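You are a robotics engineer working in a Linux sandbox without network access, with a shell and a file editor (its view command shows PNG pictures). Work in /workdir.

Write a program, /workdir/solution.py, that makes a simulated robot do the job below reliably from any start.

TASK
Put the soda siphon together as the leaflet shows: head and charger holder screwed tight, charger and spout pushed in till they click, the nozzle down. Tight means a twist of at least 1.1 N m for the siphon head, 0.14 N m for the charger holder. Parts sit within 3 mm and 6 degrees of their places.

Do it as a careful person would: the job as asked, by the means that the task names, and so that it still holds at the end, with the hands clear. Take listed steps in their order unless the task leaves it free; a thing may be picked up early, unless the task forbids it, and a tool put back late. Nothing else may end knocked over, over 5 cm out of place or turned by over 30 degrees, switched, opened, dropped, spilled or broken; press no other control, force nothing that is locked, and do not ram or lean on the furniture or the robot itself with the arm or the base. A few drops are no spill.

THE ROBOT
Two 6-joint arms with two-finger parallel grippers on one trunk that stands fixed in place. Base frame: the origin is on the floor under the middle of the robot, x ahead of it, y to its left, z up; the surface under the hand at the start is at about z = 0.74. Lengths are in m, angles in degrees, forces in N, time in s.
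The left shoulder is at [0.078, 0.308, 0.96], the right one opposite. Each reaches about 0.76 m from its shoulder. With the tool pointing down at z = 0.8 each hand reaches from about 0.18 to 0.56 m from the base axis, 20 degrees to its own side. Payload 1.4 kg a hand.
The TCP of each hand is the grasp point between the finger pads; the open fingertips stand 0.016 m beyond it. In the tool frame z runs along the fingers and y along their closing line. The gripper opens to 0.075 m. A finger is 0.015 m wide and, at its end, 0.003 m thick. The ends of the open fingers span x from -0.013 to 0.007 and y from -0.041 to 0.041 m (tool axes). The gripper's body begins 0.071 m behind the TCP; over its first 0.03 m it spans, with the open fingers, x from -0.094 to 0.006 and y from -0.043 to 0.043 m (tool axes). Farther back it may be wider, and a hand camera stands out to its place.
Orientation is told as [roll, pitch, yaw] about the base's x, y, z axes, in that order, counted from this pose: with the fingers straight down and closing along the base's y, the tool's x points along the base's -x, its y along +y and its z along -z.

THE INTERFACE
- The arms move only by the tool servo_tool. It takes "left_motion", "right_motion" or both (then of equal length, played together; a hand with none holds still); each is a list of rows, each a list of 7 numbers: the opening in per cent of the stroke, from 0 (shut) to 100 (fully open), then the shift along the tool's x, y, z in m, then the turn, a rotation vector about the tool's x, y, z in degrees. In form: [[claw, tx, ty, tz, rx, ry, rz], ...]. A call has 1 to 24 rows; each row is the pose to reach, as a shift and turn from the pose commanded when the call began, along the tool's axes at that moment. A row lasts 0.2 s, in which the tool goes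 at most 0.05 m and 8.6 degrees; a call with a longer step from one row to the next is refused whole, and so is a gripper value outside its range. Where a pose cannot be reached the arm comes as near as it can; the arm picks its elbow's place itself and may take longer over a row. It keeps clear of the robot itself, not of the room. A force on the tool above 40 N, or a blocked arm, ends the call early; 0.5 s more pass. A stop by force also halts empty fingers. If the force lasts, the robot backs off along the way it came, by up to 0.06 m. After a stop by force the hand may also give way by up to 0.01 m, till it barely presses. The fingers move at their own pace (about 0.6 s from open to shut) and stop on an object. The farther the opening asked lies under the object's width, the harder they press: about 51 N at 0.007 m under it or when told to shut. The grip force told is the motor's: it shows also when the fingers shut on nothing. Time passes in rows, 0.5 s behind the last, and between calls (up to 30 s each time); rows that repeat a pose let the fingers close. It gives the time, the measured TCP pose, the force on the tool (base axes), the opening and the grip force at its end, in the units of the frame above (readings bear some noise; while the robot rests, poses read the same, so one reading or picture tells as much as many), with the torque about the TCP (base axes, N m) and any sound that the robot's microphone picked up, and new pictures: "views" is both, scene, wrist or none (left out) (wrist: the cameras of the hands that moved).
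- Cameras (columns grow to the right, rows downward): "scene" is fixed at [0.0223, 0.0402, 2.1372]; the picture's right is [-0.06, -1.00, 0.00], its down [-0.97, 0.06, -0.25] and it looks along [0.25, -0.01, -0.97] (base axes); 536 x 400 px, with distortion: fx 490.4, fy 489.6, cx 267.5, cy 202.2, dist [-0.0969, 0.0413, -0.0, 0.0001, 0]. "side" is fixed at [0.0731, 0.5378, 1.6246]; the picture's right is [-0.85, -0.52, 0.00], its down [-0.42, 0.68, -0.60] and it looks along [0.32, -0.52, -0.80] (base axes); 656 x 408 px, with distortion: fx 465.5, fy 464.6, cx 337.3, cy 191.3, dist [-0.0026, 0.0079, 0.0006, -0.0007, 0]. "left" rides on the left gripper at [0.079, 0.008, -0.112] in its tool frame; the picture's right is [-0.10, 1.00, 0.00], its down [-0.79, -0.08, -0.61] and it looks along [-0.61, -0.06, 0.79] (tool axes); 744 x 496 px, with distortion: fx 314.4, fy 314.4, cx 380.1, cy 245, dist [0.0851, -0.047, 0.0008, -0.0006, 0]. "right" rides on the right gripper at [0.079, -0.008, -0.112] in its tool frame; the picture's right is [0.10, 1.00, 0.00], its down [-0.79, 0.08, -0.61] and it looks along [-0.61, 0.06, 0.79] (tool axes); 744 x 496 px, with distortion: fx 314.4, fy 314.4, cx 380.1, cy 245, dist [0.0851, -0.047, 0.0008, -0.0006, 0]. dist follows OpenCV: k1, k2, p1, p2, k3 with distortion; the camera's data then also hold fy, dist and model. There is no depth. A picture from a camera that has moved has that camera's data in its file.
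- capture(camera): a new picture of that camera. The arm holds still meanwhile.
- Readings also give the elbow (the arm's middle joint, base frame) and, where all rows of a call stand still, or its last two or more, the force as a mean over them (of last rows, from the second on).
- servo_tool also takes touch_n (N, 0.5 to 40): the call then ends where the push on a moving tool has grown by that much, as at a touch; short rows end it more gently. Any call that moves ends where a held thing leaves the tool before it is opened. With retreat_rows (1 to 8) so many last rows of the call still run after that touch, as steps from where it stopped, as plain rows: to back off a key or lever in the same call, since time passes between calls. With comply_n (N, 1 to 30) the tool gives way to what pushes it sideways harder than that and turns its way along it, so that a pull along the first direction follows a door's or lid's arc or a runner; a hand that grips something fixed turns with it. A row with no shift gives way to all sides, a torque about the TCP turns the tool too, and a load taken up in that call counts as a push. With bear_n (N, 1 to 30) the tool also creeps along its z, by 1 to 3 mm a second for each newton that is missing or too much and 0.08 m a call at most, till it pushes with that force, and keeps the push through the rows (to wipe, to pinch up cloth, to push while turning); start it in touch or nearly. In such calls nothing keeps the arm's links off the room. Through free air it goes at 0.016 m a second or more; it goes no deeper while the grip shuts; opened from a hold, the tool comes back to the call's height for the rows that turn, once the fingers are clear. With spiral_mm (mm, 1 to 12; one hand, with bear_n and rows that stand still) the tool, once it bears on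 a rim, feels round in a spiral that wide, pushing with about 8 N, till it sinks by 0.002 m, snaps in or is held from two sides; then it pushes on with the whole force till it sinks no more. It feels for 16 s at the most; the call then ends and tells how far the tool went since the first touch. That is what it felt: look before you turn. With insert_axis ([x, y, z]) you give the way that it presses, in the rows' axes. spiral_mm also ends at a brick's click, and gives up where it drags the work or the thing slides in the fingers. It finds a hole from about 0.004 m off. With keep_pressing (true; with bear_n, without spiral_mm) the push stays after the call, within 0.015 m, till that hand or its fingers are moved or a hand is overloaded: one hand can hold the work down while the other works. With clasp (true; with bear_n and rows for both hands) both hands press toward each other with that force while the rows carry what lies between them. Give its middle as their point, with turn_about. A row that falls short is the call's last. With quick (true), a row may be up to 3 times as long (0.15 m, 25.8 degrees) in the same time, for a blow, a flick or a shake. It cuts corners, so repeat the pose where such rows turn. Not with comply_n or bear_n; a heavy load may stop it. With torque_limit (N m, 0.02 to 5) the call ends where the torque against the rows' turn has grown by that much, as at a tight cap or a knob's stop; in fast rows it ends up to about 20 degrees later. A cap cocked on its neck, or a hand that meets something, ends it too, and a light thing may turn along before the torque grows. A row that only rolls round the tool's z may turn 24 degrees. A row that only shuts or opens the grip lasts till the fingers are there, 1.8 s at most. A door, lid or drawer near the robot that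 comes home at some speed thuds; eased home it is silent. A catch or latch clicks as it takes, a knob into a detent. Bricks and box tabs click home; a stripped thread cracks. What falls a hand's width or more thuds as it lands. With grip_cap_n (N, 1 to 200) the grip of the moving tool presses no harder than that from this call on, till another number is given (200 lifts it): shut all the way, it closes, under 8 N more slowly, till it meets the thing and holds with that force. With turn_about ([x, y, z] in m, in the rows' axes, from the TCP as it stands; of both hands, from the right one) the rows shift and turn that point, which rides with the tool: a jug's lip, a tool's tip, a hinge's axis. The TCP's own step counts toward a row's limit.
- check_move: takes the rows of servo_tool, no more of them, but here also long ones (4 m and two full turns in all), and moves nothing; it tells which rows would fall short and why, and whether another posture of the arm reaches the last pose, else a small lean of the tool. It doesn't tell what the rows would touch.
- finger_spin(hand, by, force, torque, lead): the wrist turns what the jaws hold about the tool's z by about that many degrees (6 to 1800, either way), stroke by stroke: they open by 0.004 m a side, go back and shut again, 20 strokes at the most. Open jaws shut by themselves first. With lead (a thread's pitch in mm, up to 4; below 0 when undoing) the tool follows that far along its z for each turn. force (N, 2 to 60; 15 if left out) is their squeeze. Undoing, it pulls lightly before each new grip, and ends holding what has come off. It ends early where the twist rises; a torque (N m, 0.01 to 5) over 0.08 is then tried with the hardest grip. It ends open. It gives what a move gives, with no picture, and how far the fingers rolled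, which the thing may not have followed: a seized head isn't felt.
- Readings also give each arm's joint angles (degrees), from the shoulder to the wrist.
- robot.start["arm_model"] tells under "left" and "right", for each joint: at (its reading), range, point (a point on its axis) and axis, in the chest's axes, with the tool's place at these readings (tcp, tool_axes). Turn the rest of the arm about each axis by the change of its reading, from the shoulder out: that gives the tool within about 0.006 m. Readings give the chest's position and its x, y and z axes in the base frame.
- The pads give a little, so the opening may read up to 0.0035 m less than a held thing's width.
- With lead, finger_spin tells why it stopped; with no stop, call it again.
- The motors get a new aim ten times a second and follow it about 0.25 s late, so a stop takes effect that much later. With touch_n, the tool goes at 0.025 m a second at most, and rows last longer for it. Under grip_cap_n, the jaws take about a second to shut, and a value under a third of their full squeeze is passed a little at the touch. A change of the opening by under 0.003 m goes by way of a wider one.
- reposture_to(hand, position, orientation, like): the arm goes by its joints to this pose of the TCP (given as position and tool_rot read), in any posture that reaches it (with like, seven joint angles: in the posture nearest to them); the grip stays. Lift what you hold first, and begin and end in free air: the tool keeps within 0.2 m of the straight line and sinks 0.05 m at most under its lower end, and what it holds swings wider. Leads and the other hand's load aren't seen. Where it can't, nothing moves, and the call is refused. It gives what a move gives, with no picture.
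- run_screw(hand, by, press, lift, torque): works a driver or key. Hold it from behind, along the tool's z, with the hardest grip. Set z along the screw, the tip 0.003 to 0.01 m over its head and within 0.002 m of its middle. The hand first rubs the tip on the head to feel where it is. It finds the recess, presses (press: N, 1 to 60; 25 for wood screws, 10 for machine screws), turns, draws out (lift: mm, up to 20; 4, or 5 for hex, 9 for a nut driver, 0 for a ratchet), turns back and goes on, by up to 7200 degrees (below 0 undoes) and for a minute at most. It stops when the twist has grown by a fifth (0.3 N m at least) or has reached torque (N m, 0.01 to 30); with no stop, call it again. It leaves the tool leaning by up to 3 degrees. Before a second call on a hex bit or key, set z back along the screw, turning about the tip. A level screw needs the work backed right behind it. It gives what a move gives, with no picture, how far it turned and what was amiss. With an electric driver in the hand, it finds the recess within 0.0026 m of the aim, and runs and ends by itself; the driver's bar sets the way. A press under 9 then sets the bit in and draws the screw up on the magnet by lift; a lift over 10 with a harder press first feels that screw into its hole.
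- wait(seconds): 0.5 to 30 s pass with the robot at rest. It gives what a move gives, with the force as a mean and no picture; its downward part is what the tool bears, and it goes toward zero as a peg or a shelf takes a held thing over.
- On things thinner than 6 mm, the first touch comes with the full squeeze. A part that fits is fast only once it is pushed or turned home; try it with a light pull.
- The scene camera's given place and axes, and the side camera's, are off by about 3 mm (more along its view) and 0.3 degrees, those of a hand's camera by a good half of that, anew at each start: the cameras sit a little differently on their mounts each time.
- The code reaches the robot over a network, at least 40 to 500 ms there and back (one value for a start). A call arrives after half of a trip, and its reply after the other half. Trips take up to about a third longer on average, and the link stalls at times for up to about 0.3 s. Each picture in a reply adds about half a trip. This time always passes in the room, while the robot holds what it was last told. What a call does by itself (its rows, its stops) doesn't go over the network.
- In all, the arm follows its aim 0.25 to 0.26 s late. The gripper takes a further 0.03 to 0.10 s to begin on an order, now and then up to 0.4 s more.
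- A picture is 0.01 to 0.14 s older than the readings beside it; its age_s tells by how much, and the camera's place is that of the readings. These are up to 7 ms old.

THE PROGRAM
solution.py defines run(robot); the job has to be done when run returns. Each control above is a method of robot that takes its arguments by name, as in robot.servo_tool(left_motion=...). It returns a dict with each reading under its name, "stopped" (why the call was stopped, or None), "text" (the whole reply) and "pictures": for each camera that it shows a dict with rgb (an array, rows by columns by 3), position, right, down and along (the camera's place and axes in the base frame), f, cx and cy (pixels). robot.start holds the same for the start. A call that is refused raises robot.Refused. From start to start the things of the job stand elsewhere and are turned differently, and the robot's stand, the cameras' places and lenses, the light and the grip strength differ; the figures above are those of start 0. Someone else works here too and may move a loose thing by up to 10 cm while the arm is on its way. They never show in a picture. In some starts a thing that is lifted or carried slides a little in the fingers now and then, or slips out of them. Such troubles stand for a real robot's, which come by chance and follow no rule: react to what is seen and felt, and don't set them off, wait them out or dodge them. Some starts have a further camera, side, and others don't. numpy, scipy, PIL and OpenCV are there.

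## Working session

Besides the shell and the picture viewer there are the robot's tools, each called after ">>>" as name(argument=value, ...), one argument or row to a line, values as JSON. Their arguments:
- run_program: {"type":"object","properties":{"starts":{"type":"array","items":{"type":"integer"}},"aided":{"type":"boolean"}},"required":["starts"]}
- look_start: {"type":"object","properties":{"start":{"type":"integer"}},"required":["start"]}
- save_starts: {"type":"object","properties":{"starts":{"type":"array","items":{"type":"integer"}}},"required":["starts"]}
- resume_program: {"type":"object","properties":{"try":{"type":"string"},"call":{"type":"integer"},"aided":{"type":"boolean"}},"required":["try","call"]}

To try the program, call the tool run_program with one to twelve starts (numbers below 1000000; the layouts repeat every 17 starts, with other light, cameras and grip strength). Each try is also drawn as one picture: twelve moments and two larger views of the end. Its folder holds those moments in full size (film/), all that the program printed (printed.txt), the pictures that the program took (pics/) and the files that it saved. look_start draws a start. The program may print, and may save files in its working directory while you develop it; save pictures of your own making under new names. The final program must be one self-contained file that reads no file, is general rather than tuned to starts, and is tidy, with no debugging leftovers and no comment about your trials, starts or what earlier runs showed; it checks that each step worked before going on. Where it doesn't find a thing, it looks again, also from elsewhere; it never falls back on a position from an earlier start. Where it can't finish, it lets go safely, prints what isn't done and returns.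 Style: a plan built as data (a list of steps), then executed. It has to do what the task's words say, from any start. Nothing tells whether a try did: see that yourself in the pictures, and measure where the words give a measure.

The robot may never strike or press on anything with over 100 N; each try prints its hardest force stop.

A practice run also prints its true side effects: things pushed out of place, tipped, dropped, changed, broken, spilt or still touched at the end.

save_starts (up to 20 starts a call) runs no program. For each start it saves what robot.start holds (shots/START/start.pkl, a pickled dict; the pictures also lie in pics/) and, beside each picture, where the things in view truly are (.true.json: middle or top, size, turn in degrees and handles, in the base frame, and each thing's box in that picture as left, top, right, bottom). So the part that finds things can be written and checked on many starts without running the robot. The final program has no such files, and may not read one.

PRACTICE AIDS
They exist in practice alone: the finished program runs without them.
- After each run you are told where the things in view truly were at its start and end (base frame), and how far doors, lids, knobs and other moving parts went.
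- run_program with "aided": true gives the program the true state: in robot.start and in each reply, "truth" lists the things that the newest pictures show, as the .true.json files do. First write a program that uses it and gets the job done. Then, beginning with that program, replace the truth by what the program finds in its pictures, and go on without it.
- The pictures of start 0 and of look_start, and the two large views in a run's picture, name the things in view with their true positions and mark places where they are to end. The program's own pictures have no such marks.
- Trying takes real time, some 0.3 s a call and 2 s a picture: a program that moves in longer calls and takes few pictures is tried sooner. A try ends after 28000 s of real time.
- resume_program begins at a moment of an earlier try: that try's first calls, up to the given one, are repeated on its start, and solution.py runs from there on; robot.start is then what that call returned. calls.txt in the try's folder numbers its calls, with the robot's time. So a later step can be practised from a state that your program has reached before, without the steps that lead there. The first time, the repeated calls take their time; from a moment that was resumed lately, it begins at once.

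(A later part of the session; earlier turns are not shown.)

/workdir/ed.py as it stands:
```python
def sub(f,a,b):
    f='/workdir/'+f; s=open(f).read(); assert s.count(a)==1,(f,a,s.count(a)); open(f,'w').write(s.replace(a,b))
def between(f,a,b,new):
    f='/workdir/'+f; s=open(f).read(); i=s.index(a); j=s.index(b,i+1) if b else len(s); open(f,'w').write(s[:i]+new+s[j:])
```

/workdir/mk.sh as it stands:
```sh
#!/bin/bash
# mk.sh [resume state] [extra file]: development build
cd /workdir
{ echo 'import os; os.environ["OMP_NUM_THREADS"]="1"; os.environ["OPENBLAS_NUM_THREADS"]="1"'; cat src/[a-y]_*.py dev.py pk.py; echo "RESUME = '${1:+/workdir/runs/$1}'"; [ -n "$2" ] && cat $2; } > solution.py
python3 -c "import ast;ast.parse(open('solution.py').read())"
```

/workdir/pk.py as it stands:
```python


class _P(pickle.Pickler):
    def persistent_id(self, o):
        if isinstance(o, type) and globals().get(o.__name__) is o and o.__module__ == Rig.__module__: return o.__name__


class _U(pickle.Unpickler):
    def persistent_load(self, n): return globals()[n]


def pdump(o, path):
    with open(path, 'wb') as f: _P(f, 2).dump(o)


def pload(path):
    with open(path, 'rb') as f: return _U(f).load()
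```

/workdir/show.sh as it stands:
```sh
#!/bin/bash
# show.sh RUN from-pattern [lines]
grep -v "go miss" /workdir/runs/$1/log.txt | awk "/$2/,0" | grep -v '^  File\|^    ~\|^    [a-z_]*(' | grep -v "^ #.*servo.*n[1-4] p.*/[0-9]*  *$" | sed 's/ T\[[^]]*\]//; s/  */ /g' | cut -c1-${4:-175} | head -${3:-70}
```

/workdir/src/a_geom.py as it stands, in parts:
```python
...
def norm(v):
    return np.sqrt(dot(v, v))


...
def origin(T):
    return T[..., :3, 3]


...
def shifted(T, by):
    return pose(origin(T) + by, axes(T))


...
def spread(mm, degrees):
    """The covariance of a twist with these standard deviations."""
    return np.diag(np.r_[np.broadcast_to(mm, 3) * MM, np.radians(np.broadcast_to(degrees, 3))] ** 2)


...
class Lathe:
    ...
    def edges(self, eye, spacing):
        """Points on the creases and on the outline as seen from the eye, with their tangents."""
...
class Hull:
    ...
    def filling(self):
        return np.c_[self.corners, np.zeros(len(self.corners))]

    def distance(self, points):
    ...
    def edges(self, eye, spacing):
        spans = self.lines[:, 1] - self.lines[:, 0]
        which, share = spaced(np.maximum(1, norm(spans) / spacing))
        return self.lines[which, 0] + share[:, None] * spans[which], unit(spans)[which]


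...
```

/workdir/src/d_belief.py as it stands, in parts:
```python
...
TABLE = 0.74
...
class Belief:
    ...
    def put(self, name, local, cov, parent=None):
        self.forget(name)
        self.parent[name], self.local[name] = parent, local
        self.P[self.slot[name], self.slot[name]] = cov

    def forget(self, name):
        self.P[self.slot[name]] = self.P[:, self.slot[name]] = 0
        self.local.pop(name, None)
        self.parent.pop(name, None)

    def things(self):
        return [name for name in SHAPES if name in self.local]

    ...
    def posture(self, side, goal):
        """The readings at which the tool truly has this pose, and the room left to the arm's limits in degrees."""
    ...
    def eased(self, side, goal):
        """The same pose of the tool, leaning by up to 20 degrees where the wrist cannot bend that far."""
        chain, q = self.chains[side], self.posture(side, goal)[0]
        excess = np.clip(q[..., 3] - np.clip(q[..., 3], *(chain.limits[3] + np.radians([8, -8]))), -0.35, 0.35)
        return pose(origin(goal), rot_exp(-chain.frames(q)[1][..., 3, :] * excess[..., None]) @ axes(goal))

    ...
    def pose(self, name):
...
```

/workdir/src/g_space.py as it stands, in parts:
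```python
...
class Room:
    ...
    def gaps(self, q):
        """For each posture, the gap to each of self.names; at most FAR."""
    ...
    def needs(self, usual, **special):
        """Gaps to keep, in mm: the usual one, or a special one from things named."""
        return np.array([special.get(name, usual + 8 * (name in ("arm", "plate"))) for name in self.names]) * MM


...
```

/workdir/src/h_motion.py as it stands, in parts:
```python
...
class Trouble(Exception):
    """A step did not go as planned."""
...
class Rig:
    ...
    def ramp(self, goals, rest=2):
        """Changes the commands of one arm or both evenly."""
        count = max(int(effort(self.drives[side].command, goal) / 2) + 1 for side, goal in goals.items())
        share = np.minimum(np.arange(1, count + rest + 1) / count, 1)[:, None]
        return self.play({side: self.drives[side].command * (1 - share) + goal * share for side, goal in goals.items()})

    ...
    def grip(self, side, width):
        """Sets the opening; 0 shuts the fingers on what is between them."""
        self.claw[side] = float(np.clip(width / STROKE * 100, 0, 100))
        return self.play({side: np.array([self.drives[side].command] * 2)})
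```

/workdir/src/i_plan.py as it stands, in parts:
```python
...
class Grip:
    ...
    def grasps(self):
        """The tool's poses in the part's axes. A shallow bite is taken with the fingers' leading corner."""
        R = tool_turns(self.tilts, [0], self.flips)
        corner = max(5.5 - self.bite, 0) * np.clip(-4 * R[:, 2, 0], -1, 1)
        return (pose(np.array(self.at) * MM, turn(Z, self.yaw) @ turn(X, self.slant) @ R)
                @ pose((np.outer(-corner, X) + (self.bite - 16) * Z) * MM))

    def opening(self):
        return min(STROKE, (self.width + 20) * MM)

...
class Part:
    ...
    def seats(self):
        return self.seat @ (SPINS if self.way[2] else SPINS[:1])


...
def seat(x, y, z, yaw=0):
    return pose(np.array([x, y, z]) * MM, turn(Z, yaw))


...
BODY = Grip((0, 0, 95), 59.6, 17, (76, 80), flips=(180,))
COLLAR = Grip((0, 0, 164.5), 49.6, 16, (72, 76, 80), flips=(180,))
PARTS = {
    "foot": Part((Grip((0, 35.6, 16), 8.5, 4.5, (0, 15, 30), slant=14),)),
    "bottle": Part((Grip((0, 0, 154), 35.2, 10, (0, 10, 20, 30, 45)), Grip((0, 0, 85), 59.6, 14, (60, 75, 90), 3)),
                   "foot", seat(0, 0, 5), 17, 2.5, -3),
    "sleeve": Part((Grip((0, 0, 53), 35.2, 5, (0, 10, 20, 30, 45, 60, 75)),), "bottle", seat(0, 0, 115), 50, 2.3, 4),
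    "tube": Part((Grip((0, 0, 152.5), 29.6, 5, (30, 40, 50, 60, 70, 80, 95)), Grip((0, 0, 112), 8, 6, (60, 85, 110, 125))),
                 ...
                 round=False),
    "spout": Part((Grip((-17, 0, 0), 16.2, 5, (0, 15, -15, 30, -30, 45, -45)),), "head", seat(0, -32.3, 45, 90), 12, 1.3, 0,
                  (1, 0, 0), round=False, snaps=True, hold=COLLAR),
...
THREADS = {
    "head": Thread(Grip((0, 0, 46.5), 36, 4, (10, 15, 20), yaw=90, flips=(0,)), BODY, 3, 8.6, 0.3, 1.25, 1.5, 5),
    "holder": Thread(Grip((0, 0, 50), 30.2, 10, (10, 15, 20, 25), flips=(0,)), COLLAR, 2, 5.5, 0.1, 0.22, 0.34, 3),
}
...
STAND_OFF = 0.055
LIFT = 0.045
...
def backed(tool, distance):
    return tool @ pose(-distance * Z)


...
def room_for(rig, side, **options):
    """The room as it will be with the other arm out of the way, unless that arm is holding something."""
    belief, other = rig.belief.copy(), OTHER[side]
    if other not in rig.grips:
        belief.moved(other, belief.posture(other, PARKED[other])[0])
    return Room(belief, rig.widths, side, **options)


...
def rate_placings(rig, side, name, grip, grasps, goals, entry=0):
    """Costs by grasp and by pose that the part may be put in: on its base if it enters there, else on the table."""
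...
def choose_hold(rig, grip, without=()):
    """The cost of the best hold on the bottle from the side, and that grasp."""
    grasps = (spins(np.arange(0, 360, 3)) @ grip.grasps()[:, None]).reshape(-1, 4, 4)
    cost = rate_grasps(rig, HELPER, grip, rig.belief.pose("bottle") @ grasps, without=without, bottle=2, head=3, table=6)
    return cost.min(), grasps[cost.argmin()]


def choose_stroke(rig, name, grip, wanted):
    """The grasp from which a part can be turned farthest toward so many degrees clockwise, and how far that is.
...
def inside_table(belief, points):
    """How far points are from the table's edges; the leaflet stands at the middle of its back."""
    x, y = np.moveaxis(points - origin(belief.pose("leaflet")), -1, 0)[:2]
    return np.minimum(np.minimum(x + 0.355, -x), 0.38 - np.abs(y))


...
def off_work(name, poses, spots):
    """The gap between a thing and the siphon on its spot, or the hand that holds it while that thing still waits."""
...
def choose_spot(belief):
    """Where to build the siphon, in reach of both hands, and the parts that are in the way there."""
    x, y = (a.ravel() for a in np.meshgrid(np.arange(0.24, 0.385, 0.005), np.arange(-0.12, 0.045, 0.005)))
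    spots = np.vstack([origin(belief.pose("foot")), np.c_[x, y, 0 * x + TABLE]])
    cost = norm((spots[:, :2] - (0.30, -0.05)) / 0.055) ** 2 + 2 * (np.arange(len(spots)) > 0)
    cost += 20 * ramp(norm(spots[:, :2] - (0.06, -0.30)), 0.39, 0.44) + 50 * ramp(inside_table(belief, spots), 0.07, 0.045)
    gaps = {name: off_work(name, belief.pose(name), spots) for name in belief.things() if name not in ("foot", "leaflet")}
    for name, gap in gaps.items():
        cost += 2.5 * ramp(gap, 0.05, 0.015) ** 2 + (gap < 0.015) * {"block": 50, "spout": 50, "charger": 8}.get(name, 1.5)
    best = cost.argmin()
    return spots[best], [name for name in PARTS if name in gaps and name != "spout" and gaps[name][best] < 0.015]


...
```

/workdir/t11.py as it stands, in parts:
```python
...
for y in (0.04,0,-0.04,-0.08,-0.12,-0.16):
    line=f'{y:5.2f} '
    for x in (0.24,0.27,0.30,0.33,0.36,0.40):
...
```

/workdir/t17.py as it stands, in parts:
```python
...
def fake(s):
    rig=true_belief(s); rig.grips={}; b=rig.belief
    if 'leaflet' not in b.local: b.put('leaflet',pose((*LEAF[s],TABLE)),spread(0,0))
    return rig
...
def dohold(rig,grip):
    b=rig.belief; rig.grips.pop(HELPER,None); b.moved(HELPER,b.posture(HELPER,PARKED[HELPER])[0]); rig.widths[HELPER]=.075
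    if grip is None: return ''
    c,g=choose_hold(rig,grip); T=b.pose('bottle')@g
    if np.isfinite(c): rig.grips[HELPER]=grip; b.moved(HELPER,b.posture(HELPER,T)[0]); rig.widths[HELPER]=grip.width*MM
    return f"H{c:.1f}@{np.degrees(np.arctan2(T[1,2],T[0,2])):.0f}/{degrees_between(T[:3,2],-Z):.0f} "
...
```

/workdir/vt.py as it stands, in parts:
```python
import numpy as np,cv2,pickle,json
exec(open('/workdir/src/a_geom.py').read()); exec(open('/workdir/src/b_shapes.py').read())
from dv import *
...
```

```bash
cd /workdir; cat > t18.py <<'E'
from t17 import *
rig=fake(11); b=rig.belief; n='spout'; grip=PARTS[n].grips[0]
T=b.pose(n)@grip.grasps()[::2]; room=room_for(rig,'right',width=grip.opening())
print(room.names)
for TT in (T, b.eased('right',backed(T,STAND_OFF)), shifted(T,LIFT*Z)):
    print((room.gaps(b.posture('right',TT)[0])*1000).round().astype(int))
E
python3 t18.py; ls runs/006_start11/pics | head -20; grep -n "w1[0-9]\.[0-9]/" runs/020_start9/log.txt | head -3 | cut -c1-150
```

```text
['foot', 'bottle', 'sleeve', 'tube', 'gasket', 'head', 'spout', 'charger', 'holder', 'block', 'leaflet', 'plate', 'surroundings', 'table', 'arm']
[[ 50  50  50  50  50  50  10  50  50   2  50  -4  50  42  50]
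 [ 50  50  50  50  50  50  10  50  50   1  50   8  50  41  50]
 [ 50  50  50  50  50  50  10  50  50   1  50 -12  50  41  50]
 [ 50  50  50  50  50  50  10  50  50   1  50  16  50  41  50]
 [ 50  50  50  50  50  50  10  50  37   1  50 -20  50  41  50]
 [ 50  50  50  50  50  50  10  50  50   0  50  25  50  40  50]
 [ 50  50  50  50  50  50  10  50  29   0  50 -23  50  32  50]]
[[ 50  50  50  50  50  50  45  50  50  50  50  24  50  50  50]
 [ 50  50  50  50  50  50  43  50  50  50  50  30  50  50  50]
 [ 50  50  50  50  50  50  43  50  50  50  50  15  50  50  50]
 [ 50  50  50  50  50  50  38  50  50  48  50  39  50  50  50]
 [ 50  50  50  50  50  50  39  50  50  48  50  -8  50  50  50]
 [ 50  50  50  50  50  50  34  50  50  39  50  43  50  50  50]
 [ 50  50  50  50  50  50  35  50  40  39  50 -24  50  50  50]]
[[ 50  50  50  50  50  50  36  50  50  47  50  22  50  50  50]
 [ 50  50  50  50  50  50  35  50  50  46  50  25  50  50  50]
 [ 50  50  50  50  50  50  35  50  50  46  50  13  50  50  50]
 [ 50  50  50  50  50  50  35  50  50  46  50  30  50  50  50]
 [ 50  50  50  50  50  50  35  50  50  46  50 -11  50  50  50]
 [ 50  50  50  50  50  50  35  50  50  45  50  34  50  50  50]
 [ 50  50  50  50  50  50  35  50  41  45  50 -23  50  50  50]]
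000_left.json
000_left.png
000_right.json
000_right.png
000_scene.json
000_scene.png
000_side.json
000_side.png
001_right.json
001_right.png
002_right.json
002_right.png
003_right.json
003_right.png
005_right.json
005_right.png
007_left.json
007_left.png
009_left.json
009_left.png
66: #419 683s servo r n2 p[ 402.  -309.   798.6] F[1.3 0.1 5.7] T[0.03, 0.08, -0.05] w15.5/58   
67: #420 685s servo r n6 p[ 402.3 -309.6  844.3] F[-0.7  0.6 -3.1] T[-0.06, -0.1, -0.06] w15.5/58   
72: #422 687s servo r n4 p[ 383.8 -308.6  941.5] F[-0.3  0.6 -2.2] T[0.01, -0.08, -0.06] w15.5/58   
```

```bash
cd /workdir; cat > t18.py <<'E'
from t17 import *
rig=fake(12); b=rig.belief
for n in list(b.things()):
    if n not in('leaflet',): b.forget(n)
for lx,ly in ((.50,.03),(.58,-.12)):
  b.put('leaflet',pose((lx,ly,TABLE)),spread(0,0)); print('leaflet',lx,ly)
  for y in (0.08,0.05,0.02,-0.02,-0.06,-0.10,-0.14,-0.18):
    row=[[],[],[],[]]
    for x in np.arange(.22,.43,.03):
        b.put('foot',pose((x,y,TABLE)),spread(1,1))
        for n in ('bottle','sleeve','tube','gasket','head'): b.put(n,PARTS[n].seat,spread(1,1),PARTS[n].base)
        b.local['head']=seat(0,0,153.5,-33)
        dohold(rig,None); row[0].append(choose_hold(rig,BODY)[0]); row[1].append(choose_hold(rig,COLLAR)[0])
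        dohold(rig,COLLAR); p=PARTS['spout']
        row[2].append(rate_placings(rig,'right','spout',p.grips[0],p.grips[0].grasps()[::2],b.pose('head')@p.seats(),12).min())
        b.put('holder',PARTS['holder'].seat,spread(1,1),'head')
        try: row[3].append(choose_stroke(rig,'holder',THREADS['holder'].grip,360)[1])
        except Trouble: row[3].append(np.inf)
        b.forget('holder')
    print(f'{y:5.2f}',' | '.join(fmt(r) for r in row))
E
python3 t18.py
```

```text
leaflet 0.5 0.03
 0.08   4   0   0   0   0   0   0 |   0   0   0   0   0   0   0 |   0   0   0   0   0   0   . | 155 150 140 125 105  65   .
 0.05   4   0   0   0   0   0   0 |   0   0   0   0   0   0   0 |   0   0   0   0   0   0   . | 170 160 150 140 125 105  45
 0.02   4   0   0   0   0   0   1 |   0   0   0   0   0   0   0 |   0   0   0   0   0   0   0 | 195 180 160 155 140 125 100
-0.02   3   0   0   0   0   1   5 |   0   0   0   0   0   0   0 |   0   0   0   0   0   0   . | 225 210 190 165 150 140  75
-0.06   3   0   0   0   0   3   . |   0   0   0   0   0   0   0 |   0   0   0   0   0   0   0 | 230 230 215 195 165 150 135
-0.10   2   0   0   0   1   8   . |   0   0   0   0   0   0   0 |   0   0   0   0   0   0   . | 225 230 230 215 190 160 130
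-0.14   2   0   0   0   4   .   . |   0   0   0   0   0   0   1 |   0   0   0   0   0   0   . | 230 225 230 225 205 175 145
-0.18   2   0   0   2   6   .   . |   1   0   1   1   1   3   5 |   1   0   0   0   0   0   0 | 225 230 225 230 215 185 160
leaflet 0.58 -0.12
 0.08   4   0   0   0   1   1   1 |   0   0   0   0   0   0   0 |   0   0   0   0   0   0   . | 155 150 140 125 105  65   .
 0.05   4   0   0   0   0   0   0 |   0   0   0   0   0   0   0 |   0   0   0   0   0   0   . | 170 160 150 140 125 105  45
 0.02   4   0   0   0   0   0   0 |   0   0   0   0   0   0   0 |   0   0   0   0   0   0   0 | 195 180 160 155 140 125 100
-0.02   3   0   0   0   0   0   0 |   0   0   0   0   0   0   0 |   0   0   0   0   0   0   . | 225 210 190 165 150 140  75
-0.06   3   0   0   0   0   0   0 |   0   0   0   0   0   0   0 |   0   0   0   0   0   0   0 | 230 230 215 195 165 150 135
-0.10   2   0   0   0   0   0   0 |   0   0   0   0   0   0   0 |   0   0   0   0   0   0   . | 225 230 230 215 190 160 130
-0.14   2   0   0   0   0   0   1 |   0   0   0   0   0   0   1 |   0   0   0   0   0   0   . | 230 225 230 225 205 175 145
-0.18   2   0   0   2   4   .   . |   1   0   1   1   1   3   5 |   1   0   0   0   0   0   0 | 225 230 225 230 215 185 160
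```

```bash
cd /workdir; python3 - <<'E'
from ed import *
between('src/i_plan.py','    x, y = (a.ravel() for a in np.meshgrid(np.arange(0.24, 0.385','    best = cost.argmin()','''    x, y = (a.ravel() for a in np.meshgrid(np.arange(0.245, 0.375, 0.005), np.arange(-0.13, 0.075, 0.005)))
    spots = np.vstack([origin(belief.pose("foot")), np.c_[x, y, 0 * x + TABLE]])
    cost = norm((spots[:, :2] - (0.30, -0.04)) / (0.05, 0.065)) ** 2 + 2 * (np.arange(len(spots)) > 0)
    cost += 8 * ramp(norm(spots[:, :2] - (0.06, -0.30)), 0.40, 0.48) + 50 * ramp(inside_table(belief, spots), 0.07, 0.045)
    cost += 20 * ramp(belief.pose("leaflet")[0, 3] - spots[:, 0], 0.16, 0.12)
    gaps = {name: off_work(name, belief.pose(name), spots) for name in belief.things() if name not in ("foot", "leaflet")}
    gaps["block"] = gaps["block"] + 0.005
    for name, gap in gaps.items():
        cost += 2.5 * ramp(gap, 0.05, 0.015) ** 2 + (gap < 0.015) * {"block": 50, "spout": 50, "charger": 8}.get(name, 1.5)
''')
sub('src/i_plan.py','(0, 15, -15, 30, -30, 45, -45)','(0, 10, -10, 20, -20, 30, -30, 45, -45)')
sub('src/g_space.py','''usual + 8 * (name in ("arm", "plate"))''','''usual + {"arm": 8, "plate": 4}.get(name, 0)''')
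# the block has only corners as filling: measure the gap to its faces instead
sub('src/a_geom.py','''        return np.c_[self.corners, np.zeros(len(self.corners))]
''','''        points = np.vstack([self.corners, self.edges(None, 0.025)[0]])
        return np.c_[points, np.zeros(len(points))]
''')
E
(python3 t17.py 0 1 2 3 4 5 6 7 8 > o1.txt 2>&1 &) ; python3 t17.py 9 10 11 12 13 14 15 16 > o2.txt 2>&1; sleep 8; cat o1.txt o2.txt | sed 's/yaw -[0-9]* //'
```

```text
 0 spot 31,-12 mv foot r0.9>31,-12 | bott l20:1 slee r20:1 tube l-60:3 gask l20:1 head r-10:3 H0.1@-135/76 S[165, 195, 225, 75, 105, 135] H0.5@-126/72 spou r10:1 char r10:1 hold r20:2 S[230]  4s
 1 spot 28,4 mv foot l0.9>28,4 | bott l-0:0 slee l10:1 tube r30:1 gask l-0:0 head r20:1 H0.0@-120/76 S[145, 175, 205, 225, 85, 115] H0.5@-117/72 spou r10:1 char r20:1 hold r30:2 S[155]  3s
 2 spot 27,4 mv foot l0.9>27,4 | bott r-0:0 slee l10:1 tube r-80:9 gask l-0:0 head r20:1 H0.0@-120/76 S[145, 175, 205, 225, 85, 115] H0.5@-117/72 spou r10:1 char r20:1 hold r30:2 S[155]  3s
 3 spot 34,-10 mv foot l0.9>34,-10 | bott r-0:0 slee r-10:1 (inf) mv tube r4.2>22,10 tube l80:3 gask l20:1 head r10:1 H0.7@-123/76 S[170, 200, 230, 80, 110, 140] H0.5@-123/72 spou r10:1 char r20:1 hold r-45:3 S[200]  7s
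 4 spot 36,-2 | bott l10:1 slee r20:1 tube r-60:3 gask r10:1 head r20:1 H0.3@-113/76 S[175, 205, 230, 85, 115, 145] H0.5@-116/72 spou r10:1 char r45:6 hold r30:3 S[145]  3s
 5 spot 30,-3 mv head l0.0>37,20 mv foot l0.9>30,-3 | bott l20:1 slee r10:1 tube l-70:8 gask r-0:0 head l20:1 H0.2@-123/76 S[155, 185, 215, 225, 95, 125] H0.5@-120/72 spou r10:1 char r-20:2 hold r30:2 S[190]  12s
 6 spot 33,-0 mv foot l0.9>33,-0 | bott l-0:0 slee r10:1 tube r80:4 gask l10:1 head r20:1 H0.2@-111/76 S[155, 185, 215, 225, 95, 125] H0.5@-117/72 spou r10:1 char r20:1 hold r30:2 S[155]  3s
 7 spot 28,-7 mv tube l0.1>32,12 mv foot l0.9>28,-7 | bott l-0:1 slee r-0:1 tube l80:3 gask r-10:1 head r-10:5 H0.2@-123/76 S[160, 190, 220, 230, 100, 130] H0.5@-126/72 spou r10:1 char r10:1 hold r30:3 S[225]  5s
 9 spot 35,-9 | bott l20:1 slee r10:1 (inf) mv tube l1.6>35,5 tube l80:3 gask r-0:0 head r10:1 H0.2@-127/76 S[170, 200, 225, 80, 110, 140] H0.5@-121/72 spou r10:1 char r20:1 hold r30:2 S[180]  6s
10 spot 29,1 mv foot l0.9>29,1 | bott l-10:1 slee l10:1 tube l80:3 gask l-0:0 head r20:1 H0.1@-120/76 S[150, 180, 210, 230, 90, 120] H0.5@-120/72 spou r10:1 char r20:1 hold r30:2 S[165]  3s
11 spot 29,3 mv foot r1.0>29,3 | bott l-0:0 slee l10:1 tube r-70:3 gask l-0:0 head r20:1 H0.0@-120/76 S[150, 180, 210, 230, 90, 120] H0.5@-117/72 (inf) NOPLACE spou r-0:inf char r20:1 hold r30:2 S[160]  6s
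12 spot 34,1 mv foot l0.9>34,1 | bott l-0:0 slee l10:1 tube r-60:8 gask l-20:2 head r20:1 H0.1@-117/76 S[155, 185, 215, 225, 95, 125] H0.5@-114/72 spou r-0:2 char r-20:5 hold r30:2 S[145]  3s
13 spot 27,-5 | bott l-0:0 slee r10:1 tube r-60:3 gask r-0:0 head r10:1 H0.2@-121/76 S[155, 185, 215, 225, 95, 125] H0.5@-127/72 spou r10:1 char r-20:2 hold r-30:9 S[225]  3s
14 spot 33,-4 mv slee l0.0>34,15 mv foot l0.9>33,-4 | bott l10:1 slee l20:1 tube r-70:3 gask l10:1 head r20:1 H0.3@-117/76 S[160, 190, 220, 230, 100, 130] H0.5@-120/72 spou r10:1 char r20:1 hold r30:2 S[170]  4s
15 spot 34,-2 mv tube l1.4>30,17 mv foot l0.9>34,-2 | bott l-0:0 slee l-20:1 tube l80:3 gask l-20:2 head r-10:2 H0.3@-114/76 S[160, 190, 220, 230, 100, 130] H0.5@-117/72 spou r-0:1 char r20:1 hold r30:5 S[160]  5s
16 spot 28,2 mv foot l0.9>28,2 | bott r-0:0 slee r10:1 tube r60:3 gask l-0:0 head r20:1 H0.0@-123/76 S[150, 180, 210, 230, 90, 120] H0.5@-120/72 spou r10:1 char r20:1 hold r30:2 S[175]  3s
```

```bash
cd /workdir
./mk.sh
```

```text
(no output)
```

>>> run_program(
  starts=[9,1,10,13],
  aided=true,
)

```text
start 9: the program ran to its end; ended at 950 s after 682 calls; force stops 0; side effects: siphon head is still touched; siphon holder is still touched; picture: runs/024_start9/film.png
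truly, at the start (base frame, m): siphon foot middle [0.353, -0.092, 0.751], turned -178.0 degrees; siphon bottle middle [0.427, 0.233, 0.822], turned 85.0 degrees; neck sleeve middle [0.356, 0.059, 0.768], turned 2.0 degrees; riser tube middle [0.474, 0.074, 0.75], turned 96.0 degrees; head gasket middle [0.452, 0.011, 0.743], turned -97.0 degrees; siphon head middle [0.501, -0.13, 0.774], turned -139.0 degrees; siphon spout middle [0.392, -0.32, 0.778], turned -90.0 degrees; soda charger middle [0.494, -0.406, 0.772], turned 161.0 degrees; charger holder middle [0.327, -0.415, 0.777], turned 116.0 degrees; ice block middle [0.31, 0.47, 0.757], turned -96.0 degrees; drying block middle [0.39, -0.27, 0.76], turned -90.0 degrees; gold strainer lid middle [0.415, 0.43, 0.764], turned -90.0 degrees; ice dish middle [0.31, 0.5, 0.744], turned -90.0 degrees; ice block middle [0.31, 0.53, 0.757], turned -82.0 degrees; gold shaker tin middle [0.415, 0.535, 0.795], turned -90.0 degrees; gold shaker cap middle [0.51, 0.43, 0.751], turned -90.0 degrees
truly, at the end (base frame, m): siphon foot middle [0.343, -0.105, 0.751], turned -164.0 degrees; siphon bottle middle [0.343, -0.106, 0.827], turned 22.0 degrees; neck sleeve middle [0.344, -0.106, 0.888], turned 102.0 degrees; riser tube middle [0.344, -0.106, 0.851], turned 143.0 degrees; head gasket middle [0.344, -0.106, 0.924], turned -118.0 degrees; siphon head middle [0.367, -0.108, 0.932], turned -39.0 degrees; siphon spout middle [0.312, -0.144, 0.933], turned -39.0 degrees; soda charger middle [0.384, -0.139, 0.977], turned 136.0 degrees; charger holder middle [0.383, -0.139, 1.054], turned 108.0 degrees; drying block middle [0.39, -0.27, 0.76], turned -90.0 degrees; leaflet middle [0.694, -0.07, 0.873], turned -90.0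 degrees
truly, parts that move: blue pizza box inner wall turns from 90 (shut) to 0 (open) degrees: 0 at the start, 0 to 0 on the way, 0 at the end; blue pizza box left front ear turns from 90 (shut) to 0 (open) degrees: -0 at the start, -0 to -0 on the way, -0 at the end; blue pizza box wall top turns from 90 (shut) to 0 (open) degrees: -0 at the start, -0 to -0 on the way, -0 at the end
#457 the spout does not line up with its place
#482 the spout does not go in
#577 the holder does not line up with its place
#599 the holder does not line up with its place
#618 the holder does not line up with its place
#639 the holder does not line up with its place
#661 the holder does not line up with its place
#682 the holder does not line up with its place
FAILED 11 fit ['holder']

start 1: the program ran to its end; ended at 415 s after 229 calls; force stops 0; side effects: siphon gasket is still touched; picture: runs/024_start1/film.png
truly, at the start (base frame, m): siphon foot middle [0.402, 0.065, 0.751], turned -123.0 degrees; siphon bottle middle [0.341, 0.203, 0.822], turned 44.0 degrees; neck sleeve middle [0.324, -0.047, 0.768], turned 25.0 degrees; riser tube middle [0.366, -0.161, 0.827], turned 62.0 degrees; head gasket middle [0.364, 0.323, 0.743], turned 93.0 degrees; siphon head middle [0.469, -0.163, 0.774], turned 173.0 degrees; siphon spout middle [0.353, -0.231, 0.778], turned -92.0 degrees; soda charger middle [0.375, -0.046, 0.772], turned -41.0 degrees; charger holder middle [0.489, -0.279, 0.777], turned -12.0 degrees; drying block middle [0.353, -0.181, 0.76], turned -92.0 degrees; leaflet middle [0.644, 0.03, 0.873], turned -90.0 degrees; garnish tin middle [0.245, -0.49, 0.752], turned -90.0 degrees
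truly, at the end (base frame, m): siphon foot middle [0.266, 0.037, 0.751], turned -17.0 degrees; siphon bottle middle [0.266, 0.037, 0.827], turned 19.0 degrees; neck sleeve middle [0.266, 0.038, 0.888], turned 49.0 degrees; riser tube middle [0.266, 0.038, 0.851], turned 54.0 degrees; head gasket middle [0.267, 0.039, 0.952], turned -10.0 degrees; siphon head middle [0.469, -0.163, 0.774], turned 173.0 degrees; siphon spout middle [0.353, -0.231, 0.778], turned -92.0 degrees; soda charger middle [0.375, -0.046, 0.772], turned -41.0 degrees; charger holder middle [0.489, -0.279, 0.777], turned -12.0 degrees; drying block middle [0.353, -0.181, 0.76], turned -92.0 degrees; leaflet middle [0.644, 0.03, 0.873], turned -90.0 degrees
truly, parts that move: blue pizza box inner wall turns from 90 (shut) to 0 (open) degrees: 0 at the start, 0 to 0 on the way, 0 at the end; blue pizza box wall top turns from 90 (shut) to 0 (open) degrees: -0 at the start, -0 to -0 on the way, -0 at the end
#151 the tube does not go in
#166 the tube does not go in
#198 the right arm finds no free way
#205 the right arm finds no free way
#211 the right arm finds no free way
#217 the right arm finds no free way
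#223 the right arm finds no free way
#229 the right arm finds no free way
FAILED 5 fit ['gasket']

start 10: the program ran to its end; ended at 425 s after 284 calls; force stops 0; side effects: siphon bottle is still touched; picture: runs/024_start10/film.png
truly, at the start (base frame, m): siphon foot middle [0.361, 0.085, 0.751], turned 22.0 degrees; siphon bottle middle [0.492, 0.141, 0.822], turned 92.0 degrees; neck sleeve middle [0.396, 0.19, 0.768], turned -155.0 degrees; riser tube middle [0.495, 0.04, 0.75], turned -43.0 degrees; head gasket middle [0.44, 0.304, 0.743], turned 43.0 degrees; siphon head middle [0.47, -0.118, 0.774], turned -6.0 degrees; siphon spout middle [0.362, -0.187, 0.778], turned -63.0 degrees; soda charger middle [0.443, -0.287, 0.772], turned -155.0 degrees; charger holder middle [0.531, -0.214, 0.777], turned 125.0 degrees; garnish tin middle [0.245, -0.49, 0.752], turned -90.0 degrees; syrup flask middle [0.316, -0.575, 0.751], turned -93.0 degrees; gin flask middle [0.176, -0.574, 0.751], turned -86.0 degrees; blue pizza box inner wall middle [0.245, -0.684, 0.741], turned to 0.0 degrees (shut 90.0, open 0.0); drying block middle [0.337, -0.143, 0.76], turned -63.0 degrees; blue pizza box wall top middle [0.245, -0.712, 0.741], turned to -0.0 degrees (shut 90.0, open 0.0); leaflet middle [0.641, 0.037, 0.873], turned -90.0 degrees
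truly, at the end (base frame, m): siphon foot middle [0.287, 0.006, 0.751], turned -76.0 degrees; siphon bottle middle [0.286, 0.005, 0.828], turned 16.0 degrees; neck sleeve middle [0.285, 0.004, 0.888], turned 42.0 degrees; riser tube middle [0.285, 0.004, 0.852], turned 105.0 degrees; siphon head middle [0.272, -0.015, 0.941], turned -157.0 degrees; siphon spout middle [0.362, -0.187, 0.778], turned -63.0 degrees; soda charger middle [0.443, -0.287, 0.772], turned -155.0 degrees; charger holder middle [0.531, -0.214, 0.777], turned 125.0 degrees; drying block middle [0.337, -0.143, 0.76], turned -63.0 degrees; leaflet middle [0.65, 0.036, 0.873], turned -91.0 degrees
truly, parts that move: blue pizza box inner wall turns from 90 (shut) to 0 (open) degrees: 0 at the start, 0 to 0 on the way, 0 at the end; blue pizza box wall top turns from 90 (shut) to 0 (open) degrees: -0 at the start, -0 to -0 on the way, -0 at the end
#223 the head does not go in
#269 the right arm finds no free way
#272 the right arm finds no free way
#275 the right arm finds no free way
#278 the right arm finds no free way
#281 the right arm finds no free way
#284 the right arm finds no free way
FAILED 7 screw ['head']

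start 13: the program ran to its end; ended at 183 s after 91 calls; force stops 0; side effects: none; picture: runs/024_start13/film.png
truly, at the start (base frame, m): siphon foot middle [0.273, -0.053, 0.751], turned -178.0 degrees; siphon bottle middle [0.332, 0.1, 0.822], turned -17.0 degrees; neck sleeve middle [0.254, 0.093, 0.768], turned 16.0 degrees; riser tube middle [0.422, -0.013, 0.75], turned 7.0 degrees; head gasket middle [0.427, -0.11, 0.743], turned 165.0 degrees; siphon head middle [0.417, -0.4, 0.774], turned -160.0 degrees; siphon spout middle [0.327, -0.285, 0.778], turned -63.0 degrees; soda charger middle [0.2, -0.3, 0.772], turned -37.0 degrees; charger holder middle [0.185, -0.235, 0.777], turned -86.0 degrees; drying block middle [0.302, -0.241, 0.76], turned -63.0 degrees; leaflet middle [0.586, -0.058, 0.873], turned -93.0 degrees; garnish tin middle [0.195, -0.59, 0.752], turned -90.0 degrees
truly, at the end (base frame, m): siphon foot middle [0.273, -0.053, 0.751], turned -178.0 degrees; siphon bottle middle [0.332, 0.1, 0.822], turned -17.0 degrees; neck sleeve middle [0.254, 0.093, 0.768], turned 16.0 degrees; riser tube middle [0.422, -0.013, 0.75], turned 7.0 degrees; head gasket middle [0.427, -0.11, 0.743], turned 165.0 degrees; siphon head middle [0.417, -0.4, 0.774], turned -160.0 degrees; siphon spout middle [0.327, -0.285, 0.778], turned -63.0 degrees; soda charger middle [0.2, -0.3, 0.772], turned -37.0 degrees; charger holder middle [0.185, -0.235, 0.777], turned -86.0 degrees; drying block middle [0.302, -0.241, 0.76], turned -63.0 degrees; gold strainer lid middle [0.315, 0.43, 0.764], turned -90.0 degrees; ice block middle [0.21, 0.47, 0.757], turned -96.0 degrees; gold shaker tin middle [0.315, 0.535, 0.795], turned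 -90.0 degrees; ice dish middle [0.21, 0.5, 0.744], turned -90.0 degrees; gold shaker cap middle [0.41, 0.43, 0.751], turned -90.0 degrees; ice block middle [0.21, 0.53, 0.757], turned -82.0 degrees
#31 the right arm finds no free way
#43 the right arm finds no free way
#55 the right arm finds no free way
#67 the right arm finds no free way
#79 the right arm finds no free way
#91 the right arm finds no free way
FAILED 1 place_foot []
```

```bash
cd /workdir; grep "^==\|WIND\|TROUBLE\|TAKE" runs/024_start9/log.txt | cut -c1-150; ./show.sh 024_start9 "step 9" 75 200
```

```text
== step 0 survey [] after call 0 real 0s cpu 1
== step 1 place_foot [] after call 20 real 43s cpu 15
== step 2 fit ['bottle'] after call 20 real 43s cpu 15
   TAKE bottle left cost 1.3 grip (0, 0, 154) tilt 20 up -0.3
== step 3 fit ['sleeve'] after call 73 real 133s cpu 24
   TAKE sleeve right cost 1.1 grip (0, 0, 53) tilt 10 up -0.2
== step 4 fit ['tube'] after call 108 real 183s cpu 28
   TAKE tube left cost 1.6 grip (0, 0, 112) tilt 110 up -0.9
   TAKE tube left cost 2.9 grip (0, 0, 152.5) tilt 60 up -0.9
== step 5 fit ['gasket'] after call 164 real 259s cpu 35
   TAKE gasket right cost 1.3 grip (0, 0, 3.6) tilt 20 up -0.3
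== step 6 fit ['head'] after call 207 real 325s cpu 41
   TAKE head right cost 1.3 grip (0, 0, 46.5) tilt 20 up -0.3
== step 7 screw ['head'] after call 241 real 371s cpu 46
   WIND head plan 85 went 84 twist 0.07 friction 0.15 short 0.5 (-174.0, 0.906, 1)
   WIND head plan 180 went 179 twist 0.12 friction 0.12 short 0.1 (8.0, 0.905, 0)
   WIND head plan 185 went 184 twist 0.09 friction 0.12 short -1.1 (-176.0, 0.903, 1)
   WIND head plan 180 went 179 twist 0.12 friction 0.12 short -2.7 (5.0, 0.902, 0)
   WIND head plan 180 went 179 twist 0.10 friction 0.11 short -4.1 (-174.0, 0.899, 1)
   WIND head plan 180 went 179 twist 0.10 friction 0.11 short -5.6 (7.0, 0.899, 0)
   WIND head plan 180 went 78 twist 1.62 friction 0.06 short -7.3 (-92.0, 0.897, 1)
== step 8 swivel [] after call 375 real 893s cpu 55
   WIND head plan -53 went -52 twist 0.00 friction -0.08 short -8.5 (-40.0, 0.897, 1)
== step 9 fit ['spout'] after call 392 real 922s cpu 56
   TAKE spout right cost 0.7 grip (-17, 0, 0) tilt 10 up -0.2
!! TROUBLE after call 457: the spout does not line up with its place < fit insert line_up
!! TROUBLE after call 482: the spout does not go in < fit insert enter
== step 10 fit ['charger'] after call 518 real 1134s cpu 69
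   TAKE charger right cost 1.3 grip (0, 0, 42) tilt 20 up -0.3
== step 11 fit ['holder'] after call 546 real 1197s cpu 73
   TAKE holder right cost 2.0 grip (0, 0, 48) tilt 30 up -0.5
!! TROUBLE after call 577: the holder does not line up with its place < fit insert line_up
!! TROUBLE after call 599: the holder does not line up with its place < fit insert line_up
!! TROUBLE after call 618: the holder does not line up with its place < fit insert line_up
!! TROUBLE after call 639: the holder does not line up with its place < fit insert line_up
!! TROUBLE after call 661: the holder does not line up with its place < fit insert line_up
!! TROUBLE after call 682: the holder does not line up with its place < fit insert line_up
== FAILED
== step 9 fit ['spout'] after call 392 real 922s cpu 56
 #393 665s servo r n12 p[ 244.1 -342.4 997.8] F[ 3.4 -0.2 2.1] w56.3/0 
 #394 670s servo l n22 p[388.1 -50.6 934.1] F[-6.5 1.6 1. ] w69.8/0 
 #395 LOOK l bottle=True left+0.49/1 bott+0.48/1 foot+0.69/1 bloc+0.65/2 hold+0.67/1 char+0.61/1 head+0.46/1 spou+0.34/0
 #396 673s servo l n10 p[362.8 -82.2 917.6] F[-0.7 0.9 2.2] w69.8/0 
 #397 LOOK l bottle=True left+0.42/1 bott+0.48/1 foot+0.65/1 bloc+0.66/1 hold+0.64/1 char+0.63/1 head+0.44/1 spou+0.44/0
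 #398 675s servo l n6 p[354.4 -92.7 906.5] F[ 7.1 -0.5 -2.4] w69.8/0 
 #399 677s servo l n5 p[356.5 -93.6 911.8] F[-2.7 0.2 1.6] w69.8/0 
 trim True in 2 miss [ 0.4 -0.6 2. ] 0.4deg
 #402 LOOK l =None left+0.37/1 bloc+0.60/1 hold+0.65/1 char+0.62/1 head+0.40/1
 TAKE spout right cost 0.7 grip (-17, 0, 0) tilt 10 up -0.2
 #403 683s servo r n9 p[ 392.8 -307.9 851.1] F[-4.9 -0.8 -0.6] w36.2/0 
 #404 LOOK r spout=True righ+0.56/1 foot+0.56/1 bloc+0.73/1 hold+0.42/1 char+0.67/0 spou+0.46/0
 #405 685s servo r n6 p[ 403.1 -308.2 810.1] F[ 0.7 -0.9 2.3] w36.2/0 
 #406 LOOK r spout=True righ+0.42/1 bloc+0.74/1 hold+0.42/1 char+0.70/0 spou+0.34/1
 trim True in 0 miss [-0.9 0.3 0.4] 0.3deg
 #409 690s servo r n6 p[ 400.1 -308. 841.6] F[-0.8 -0.5 -3.2] w15.6/58 
 #410 LOOK r spout=True righ+0.45/1 foot+0.51/1 bloc+0.71/1 hold+0.42/1 char+0.70/0 spou+0.42/0
 spout in hand [-16.8 -0. 14.2] ax [ -9.6 0.7 -56.5] to seat [ -95.4 -185. -115. ] 1.7deg sd [1.2 1.5 1.5] ERR [ 2.9 -1.3 -1.1] tilt 2/89
 #412 694s servo r n12 p[ 305.4 -152.7 957.7] F[4.1 1.9 1.2] w15.6/58 
 #413 LOOK r spout=True righ+0.41/1 bott+0.54/0 foot+0.59/1 bloc+0.70/1 spou+0.40/1
 spout in hand [-16.8 0.4 14.6] ax [ -9.4 2.7 -56.5] to seat [-27.6 -0.1 2.5] 2.5deg sd [2.2 1.3 1.1] ERR [ 0.7 -1.5 -0.2] tilt 3/90
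 trim False in 4 miss [ 0.7 -1.5 1.1] 0.4deg
 #419 LOOK r spout=True righ+0.39/1 bott+0.52/1 foot+0.62/0 bloc+0.72/1 spou+0.37/0
 spout in hand [-16.9 0.4 14.7] ax [ -9.2 2.7 -56.5] to seat [-16.4 -0.9 1.1] 0.1deg sd [1.8 1.1 1. ] ERR [ 0.9 -2.9 -0.6] tilt 1/90
 #420 LOOK l =None left+0.35/1 bloc+0.61/0 hold+0.77/1 char+0.63/1 head+0.42/1 spou?0.10/0
 spout in hand [-16.9 0.4 14.7] ax [ -9.2 2.7 -56.5] to seat [-16.4 -1.1 1. ] 0.1deg sd [0.7 1. 1. ] ERR [ 0.9 -3. -0.7] tilt 1/90
 trim False in 4 miss [1.4 2.3 1.5] 1.0deg
 #425 LOOK r spout=True righ+0.42/1 bott+0.50/1 foot+0.61/0 bloc+0.71/1 head+0.41/2 spou+0.37/0
 spout in hand [-17.1 0.5 14.9] ax [ -9.1 2.7 -56.5] to seat [-12.3 0.9 1.6] 1.0deg sd [0.4 0.8 0.7] ERR [ 0.9 -1.2 -0.4] tilt 1/90
 #426 LOOK l =None left+0.36/1 bloc+0.60/0 hold+0.74/0 char+0.63/0 head+0.39/1 spou?0.07/1
 spout in hand [-17.1 0.5 14.9] ax [ -9.1 2.7 -56.5] to seat [-12.4 1. 1.6] 0.9deg sd [0.4 0.8 0.7] ERR [ 0.9 -1.3 -0.4] tilt 1/90
 trim False in 4 miss [2.5 2.5 0.7] 0.7deg
 #431 LOOK r spout=True righ+0.42/1 bott+0.49/2 foot+0.61/1 bloc+0.71/2 head+0.43/1 spou+0.39/0
 spout in hand [-17.1 0.5 14.9] ax [ -9. 2.7 -56.5] to seat [-11.8 0.5 0.8] 0.9deg sd [0.3 0.7 0.6] ERR [ 0.7 -1.1 -1.1] tilt 1/90
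 #432 LOOK l =None left+0.35/1 bloc+0.59/0 hold+0.70/0 char+0.63/0 head+0.39/1 spou?0.09/0
 spout in hand [-17.1 0.5 14.9] ax [ -9. 2.7 -56.5] to seat [-11.9 0.4 0.8] 0.9deg sd [0.4 0.7 0.6] ERR [ 0.7 -1.3 -1.1] tilt 1/90
 trim False in 4 miss [-1.7 -2. -0.9] 0.5deg
 #437 LOOK r spout=True righ+0.41/1 bott+0.49/1 foot+0.57/1 bloc+0.70/1 spou+0.37/0
 spout in hand [-17.1 0.5 14.8] ax [ -9. 2.7 -56.5] to seat [-18.4 0.3 -0.8] 0.5deg sd [0.4 0.7 0.6] ERR [ 0.6 -1.6 -0.4] tilt 1/89
 #438 LOOK l =None left+0.33/1 bloc+0.59/0 hold+0.73/0 char+0.64/0 head+0.39/1 spou?0.10/0
 spout in hand [-17.1 0.5 14.8] ax [ -9. 2.7 -56.5] to seat [-18.5 0.2 -0.8] 0.5deg sd [0.4 0.7 0.6] ERR [ 0.6 -1.8 -0.4] tilt 1/89
 trim False in 4 miss [ 1.5 -0.6 1.7] 0.4deg
 #443 LOOK r spout=True righ+0.42/1 bott+0.53/1 foot+0.61/1 bloc+0.71/1 spou+0.40/0
 spout in hand [-17.1 0.5 14.9] ax [ -8.9 2.7 -56.5] to seat [-15.7 -1.4 1.6] 0.3deg sd [0.4 0.7 0.6] ERR [ 0.7 -1.6 -0. ] tilt 1/89
 #444 LOOK l =None left+0.34/1 bloc+0.60/1 hold+0.72/0 char+0.63/1 head+0.39/1 spou?0.10/1
 spout in hand [-17.1 0.5 14.9] ax [ -8.9 2.7 -56.5] to seat [-15.8 -1.6 1.6] 0.3deg sd [0.4 0.7 0.6] ERR [ 0.7 -1.8 -0. ] tilt 1/89
 trim False in 4 miss [0.2 1.7 1. ] 0.3deg
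 #449 LOOK r spout=True righ+0.41/1 bott+0.50/2 foot+0.60/1 bloc+0.70/1 spou+0.38/0
 spout in hand [-17.2 0.5 15. ] ax [ -8.9 2.7 -56.5] to seat [-14.5 0.2 1. ] 0.3deg sd [0.4 0.7 0.6] ERR [ 1.3 -0.6 -0.8] tilt 0/90
 #450 LOOK l =None left+0.34/1 bloc+0.59/0 hold+0.73/0 char+0.62/0 head+0.39/1 spou?0.02/0
 spout in hand [-17.2 0.5 15. ] ax [ -8.9 2.7 -56.5] to seat [-14.6 0.4 1. ] 0.3deg sd [0.4 0.7 0.6] ERR [ 1.1 -0.6 -0.8] tilt 0/90
 trim False in 4 miss [-1.2 -1.5 -1.1] 0.6deg
 #455 LOOK r spout=True righ+0.41/1 bott+0.51/0 foot+0.62/0 bloc+0.70/1 spou+0.39/1
 spout in hand [-17.2 0.5 14.9] ax [ -8.9 2.7 -56.5] to seat [-17.9 -0.1 -1.1] 0.5deg sd [0.4 0.7 0.6] ERR [ 1.1 -1.5 -0.6] tilt 0/89
 #456 LOOK l =None left+0.33/1 bloc+0.59/0 hold+0.73/0 char+0.63/0 head+0.40/0 spou?0.08/1
 spout in hand [-17.2 0.5 14.9] ax [ -8.9 2.7 -56.5] to seat [-18. -0. -1.1] 0.6deg sd [0.4 0.7 0.6] ERR [ 1.1 -1.5 -0.7] tilt 0/89
!! TROUBLE after call 457: the spout does not line up with its place < fit insert line_up
 foot on None [354.8 -92.4 740.1] tilt 0.1 yaw -0 true [0.343, -0.104, 0.751] z[0.74, 0.762] tilt 0 yaw -164.0
 bottle on foot [-0.4 -1. 5.3] tilt 0.6 yaw -28 true [0.343, -0.105, 0.827] z[0.745, 0.91] tilt 0 yaw 22.0
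 sleeve on bottle [ 0.1 0.8 115.1] tilt 0.1 yaw 29 true [0.344, -0.106, 0.888] z[0.86, 0.916] tilt 0 yaw 102.0
 tube on sleeve [ -1.2 -1.1 -93.9] tilt 0.5 yaw -3 true [0.344, -0.106, 0.851] z[0.766, 0.937] tilt 0 yaw 142.0
 gasket on tube [ 0.6 0.9 155.1] tilt 0.7 yaw 43 true [0.344, -0.106, 0.924] z[0.921, 0.928] tilt 0 yaw -118.0
 head on bottle [ 0.5 0.1 153.6] tilt 0.6 yaw -39 true [0.367, -0.108, 0.932] z[0.898, 0.967] tilt 0 yaw -40.0
 spout on right [-17.2 0.5 14.9] tilt 170.7 yaw 51 true [0.298, -0.158, 0.933] z[0.915, 0.951] tilt 89 yaw -41.0
 #459 LOOK r spout=True righ+0.42/1 bott+0.40/0 foot+0.61/0 bloc+0.71/0 spou+0.39/1
 spout in hand [-17.6 0.4 14.9] ax [ -8. 3.6 -56.6] to seat [-29.2 -0.2 -0.8] 1.3deg sd [2.2 1. 0.9] ERR [ 1.1 -1.1 -0.7] tilt 2/89
 #460 741s servo r n5 p[ 314.2 -148.3 956.6] F[-4.8 -2.7 -2.5] w15.6/59 
 trim False in 4 miss [-0.8 -0.5 -1.1] 0.3deg
 #465 LOOK r spout=True righ+0.42/1 bott+0.49/1 foot+0.63/1 bloc+0.70/1 spou+0.41/1
 spout in hand [-17.8 0.4 15.2] ax [ -7.9 3.4 -56.7] to seat [-16.8 -0.4 -1.5] 0.4deg sd [1.8 0.9 0.9] ERR [ 1.2 -0.8 -1.2] tilt 0/88
 #466 LOOK l =None left+0.33/1 bloc+0.60/0 hold+0.69/0 char+0.63/0 head+0.40/1 spou?0.04/0
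 spout in hand [-17.8 0.4 15.2] ax [ -7.9 3.4 -56.7] to seat [-16.9 -0.2 -1.5] 0.4deg sd [0.6 0.8 0.8] ERR [ 1.1 -0.8 -1.2] tilt 0/88
 trim False in 4 miss [-1.1 0.1 -0. ] 0.2deg
 #471 LOOK r spout=True righ+0.44/1 bott+0.49/1 foot+0.59/1 bloc+0.71/1 spou+0.39/1
```

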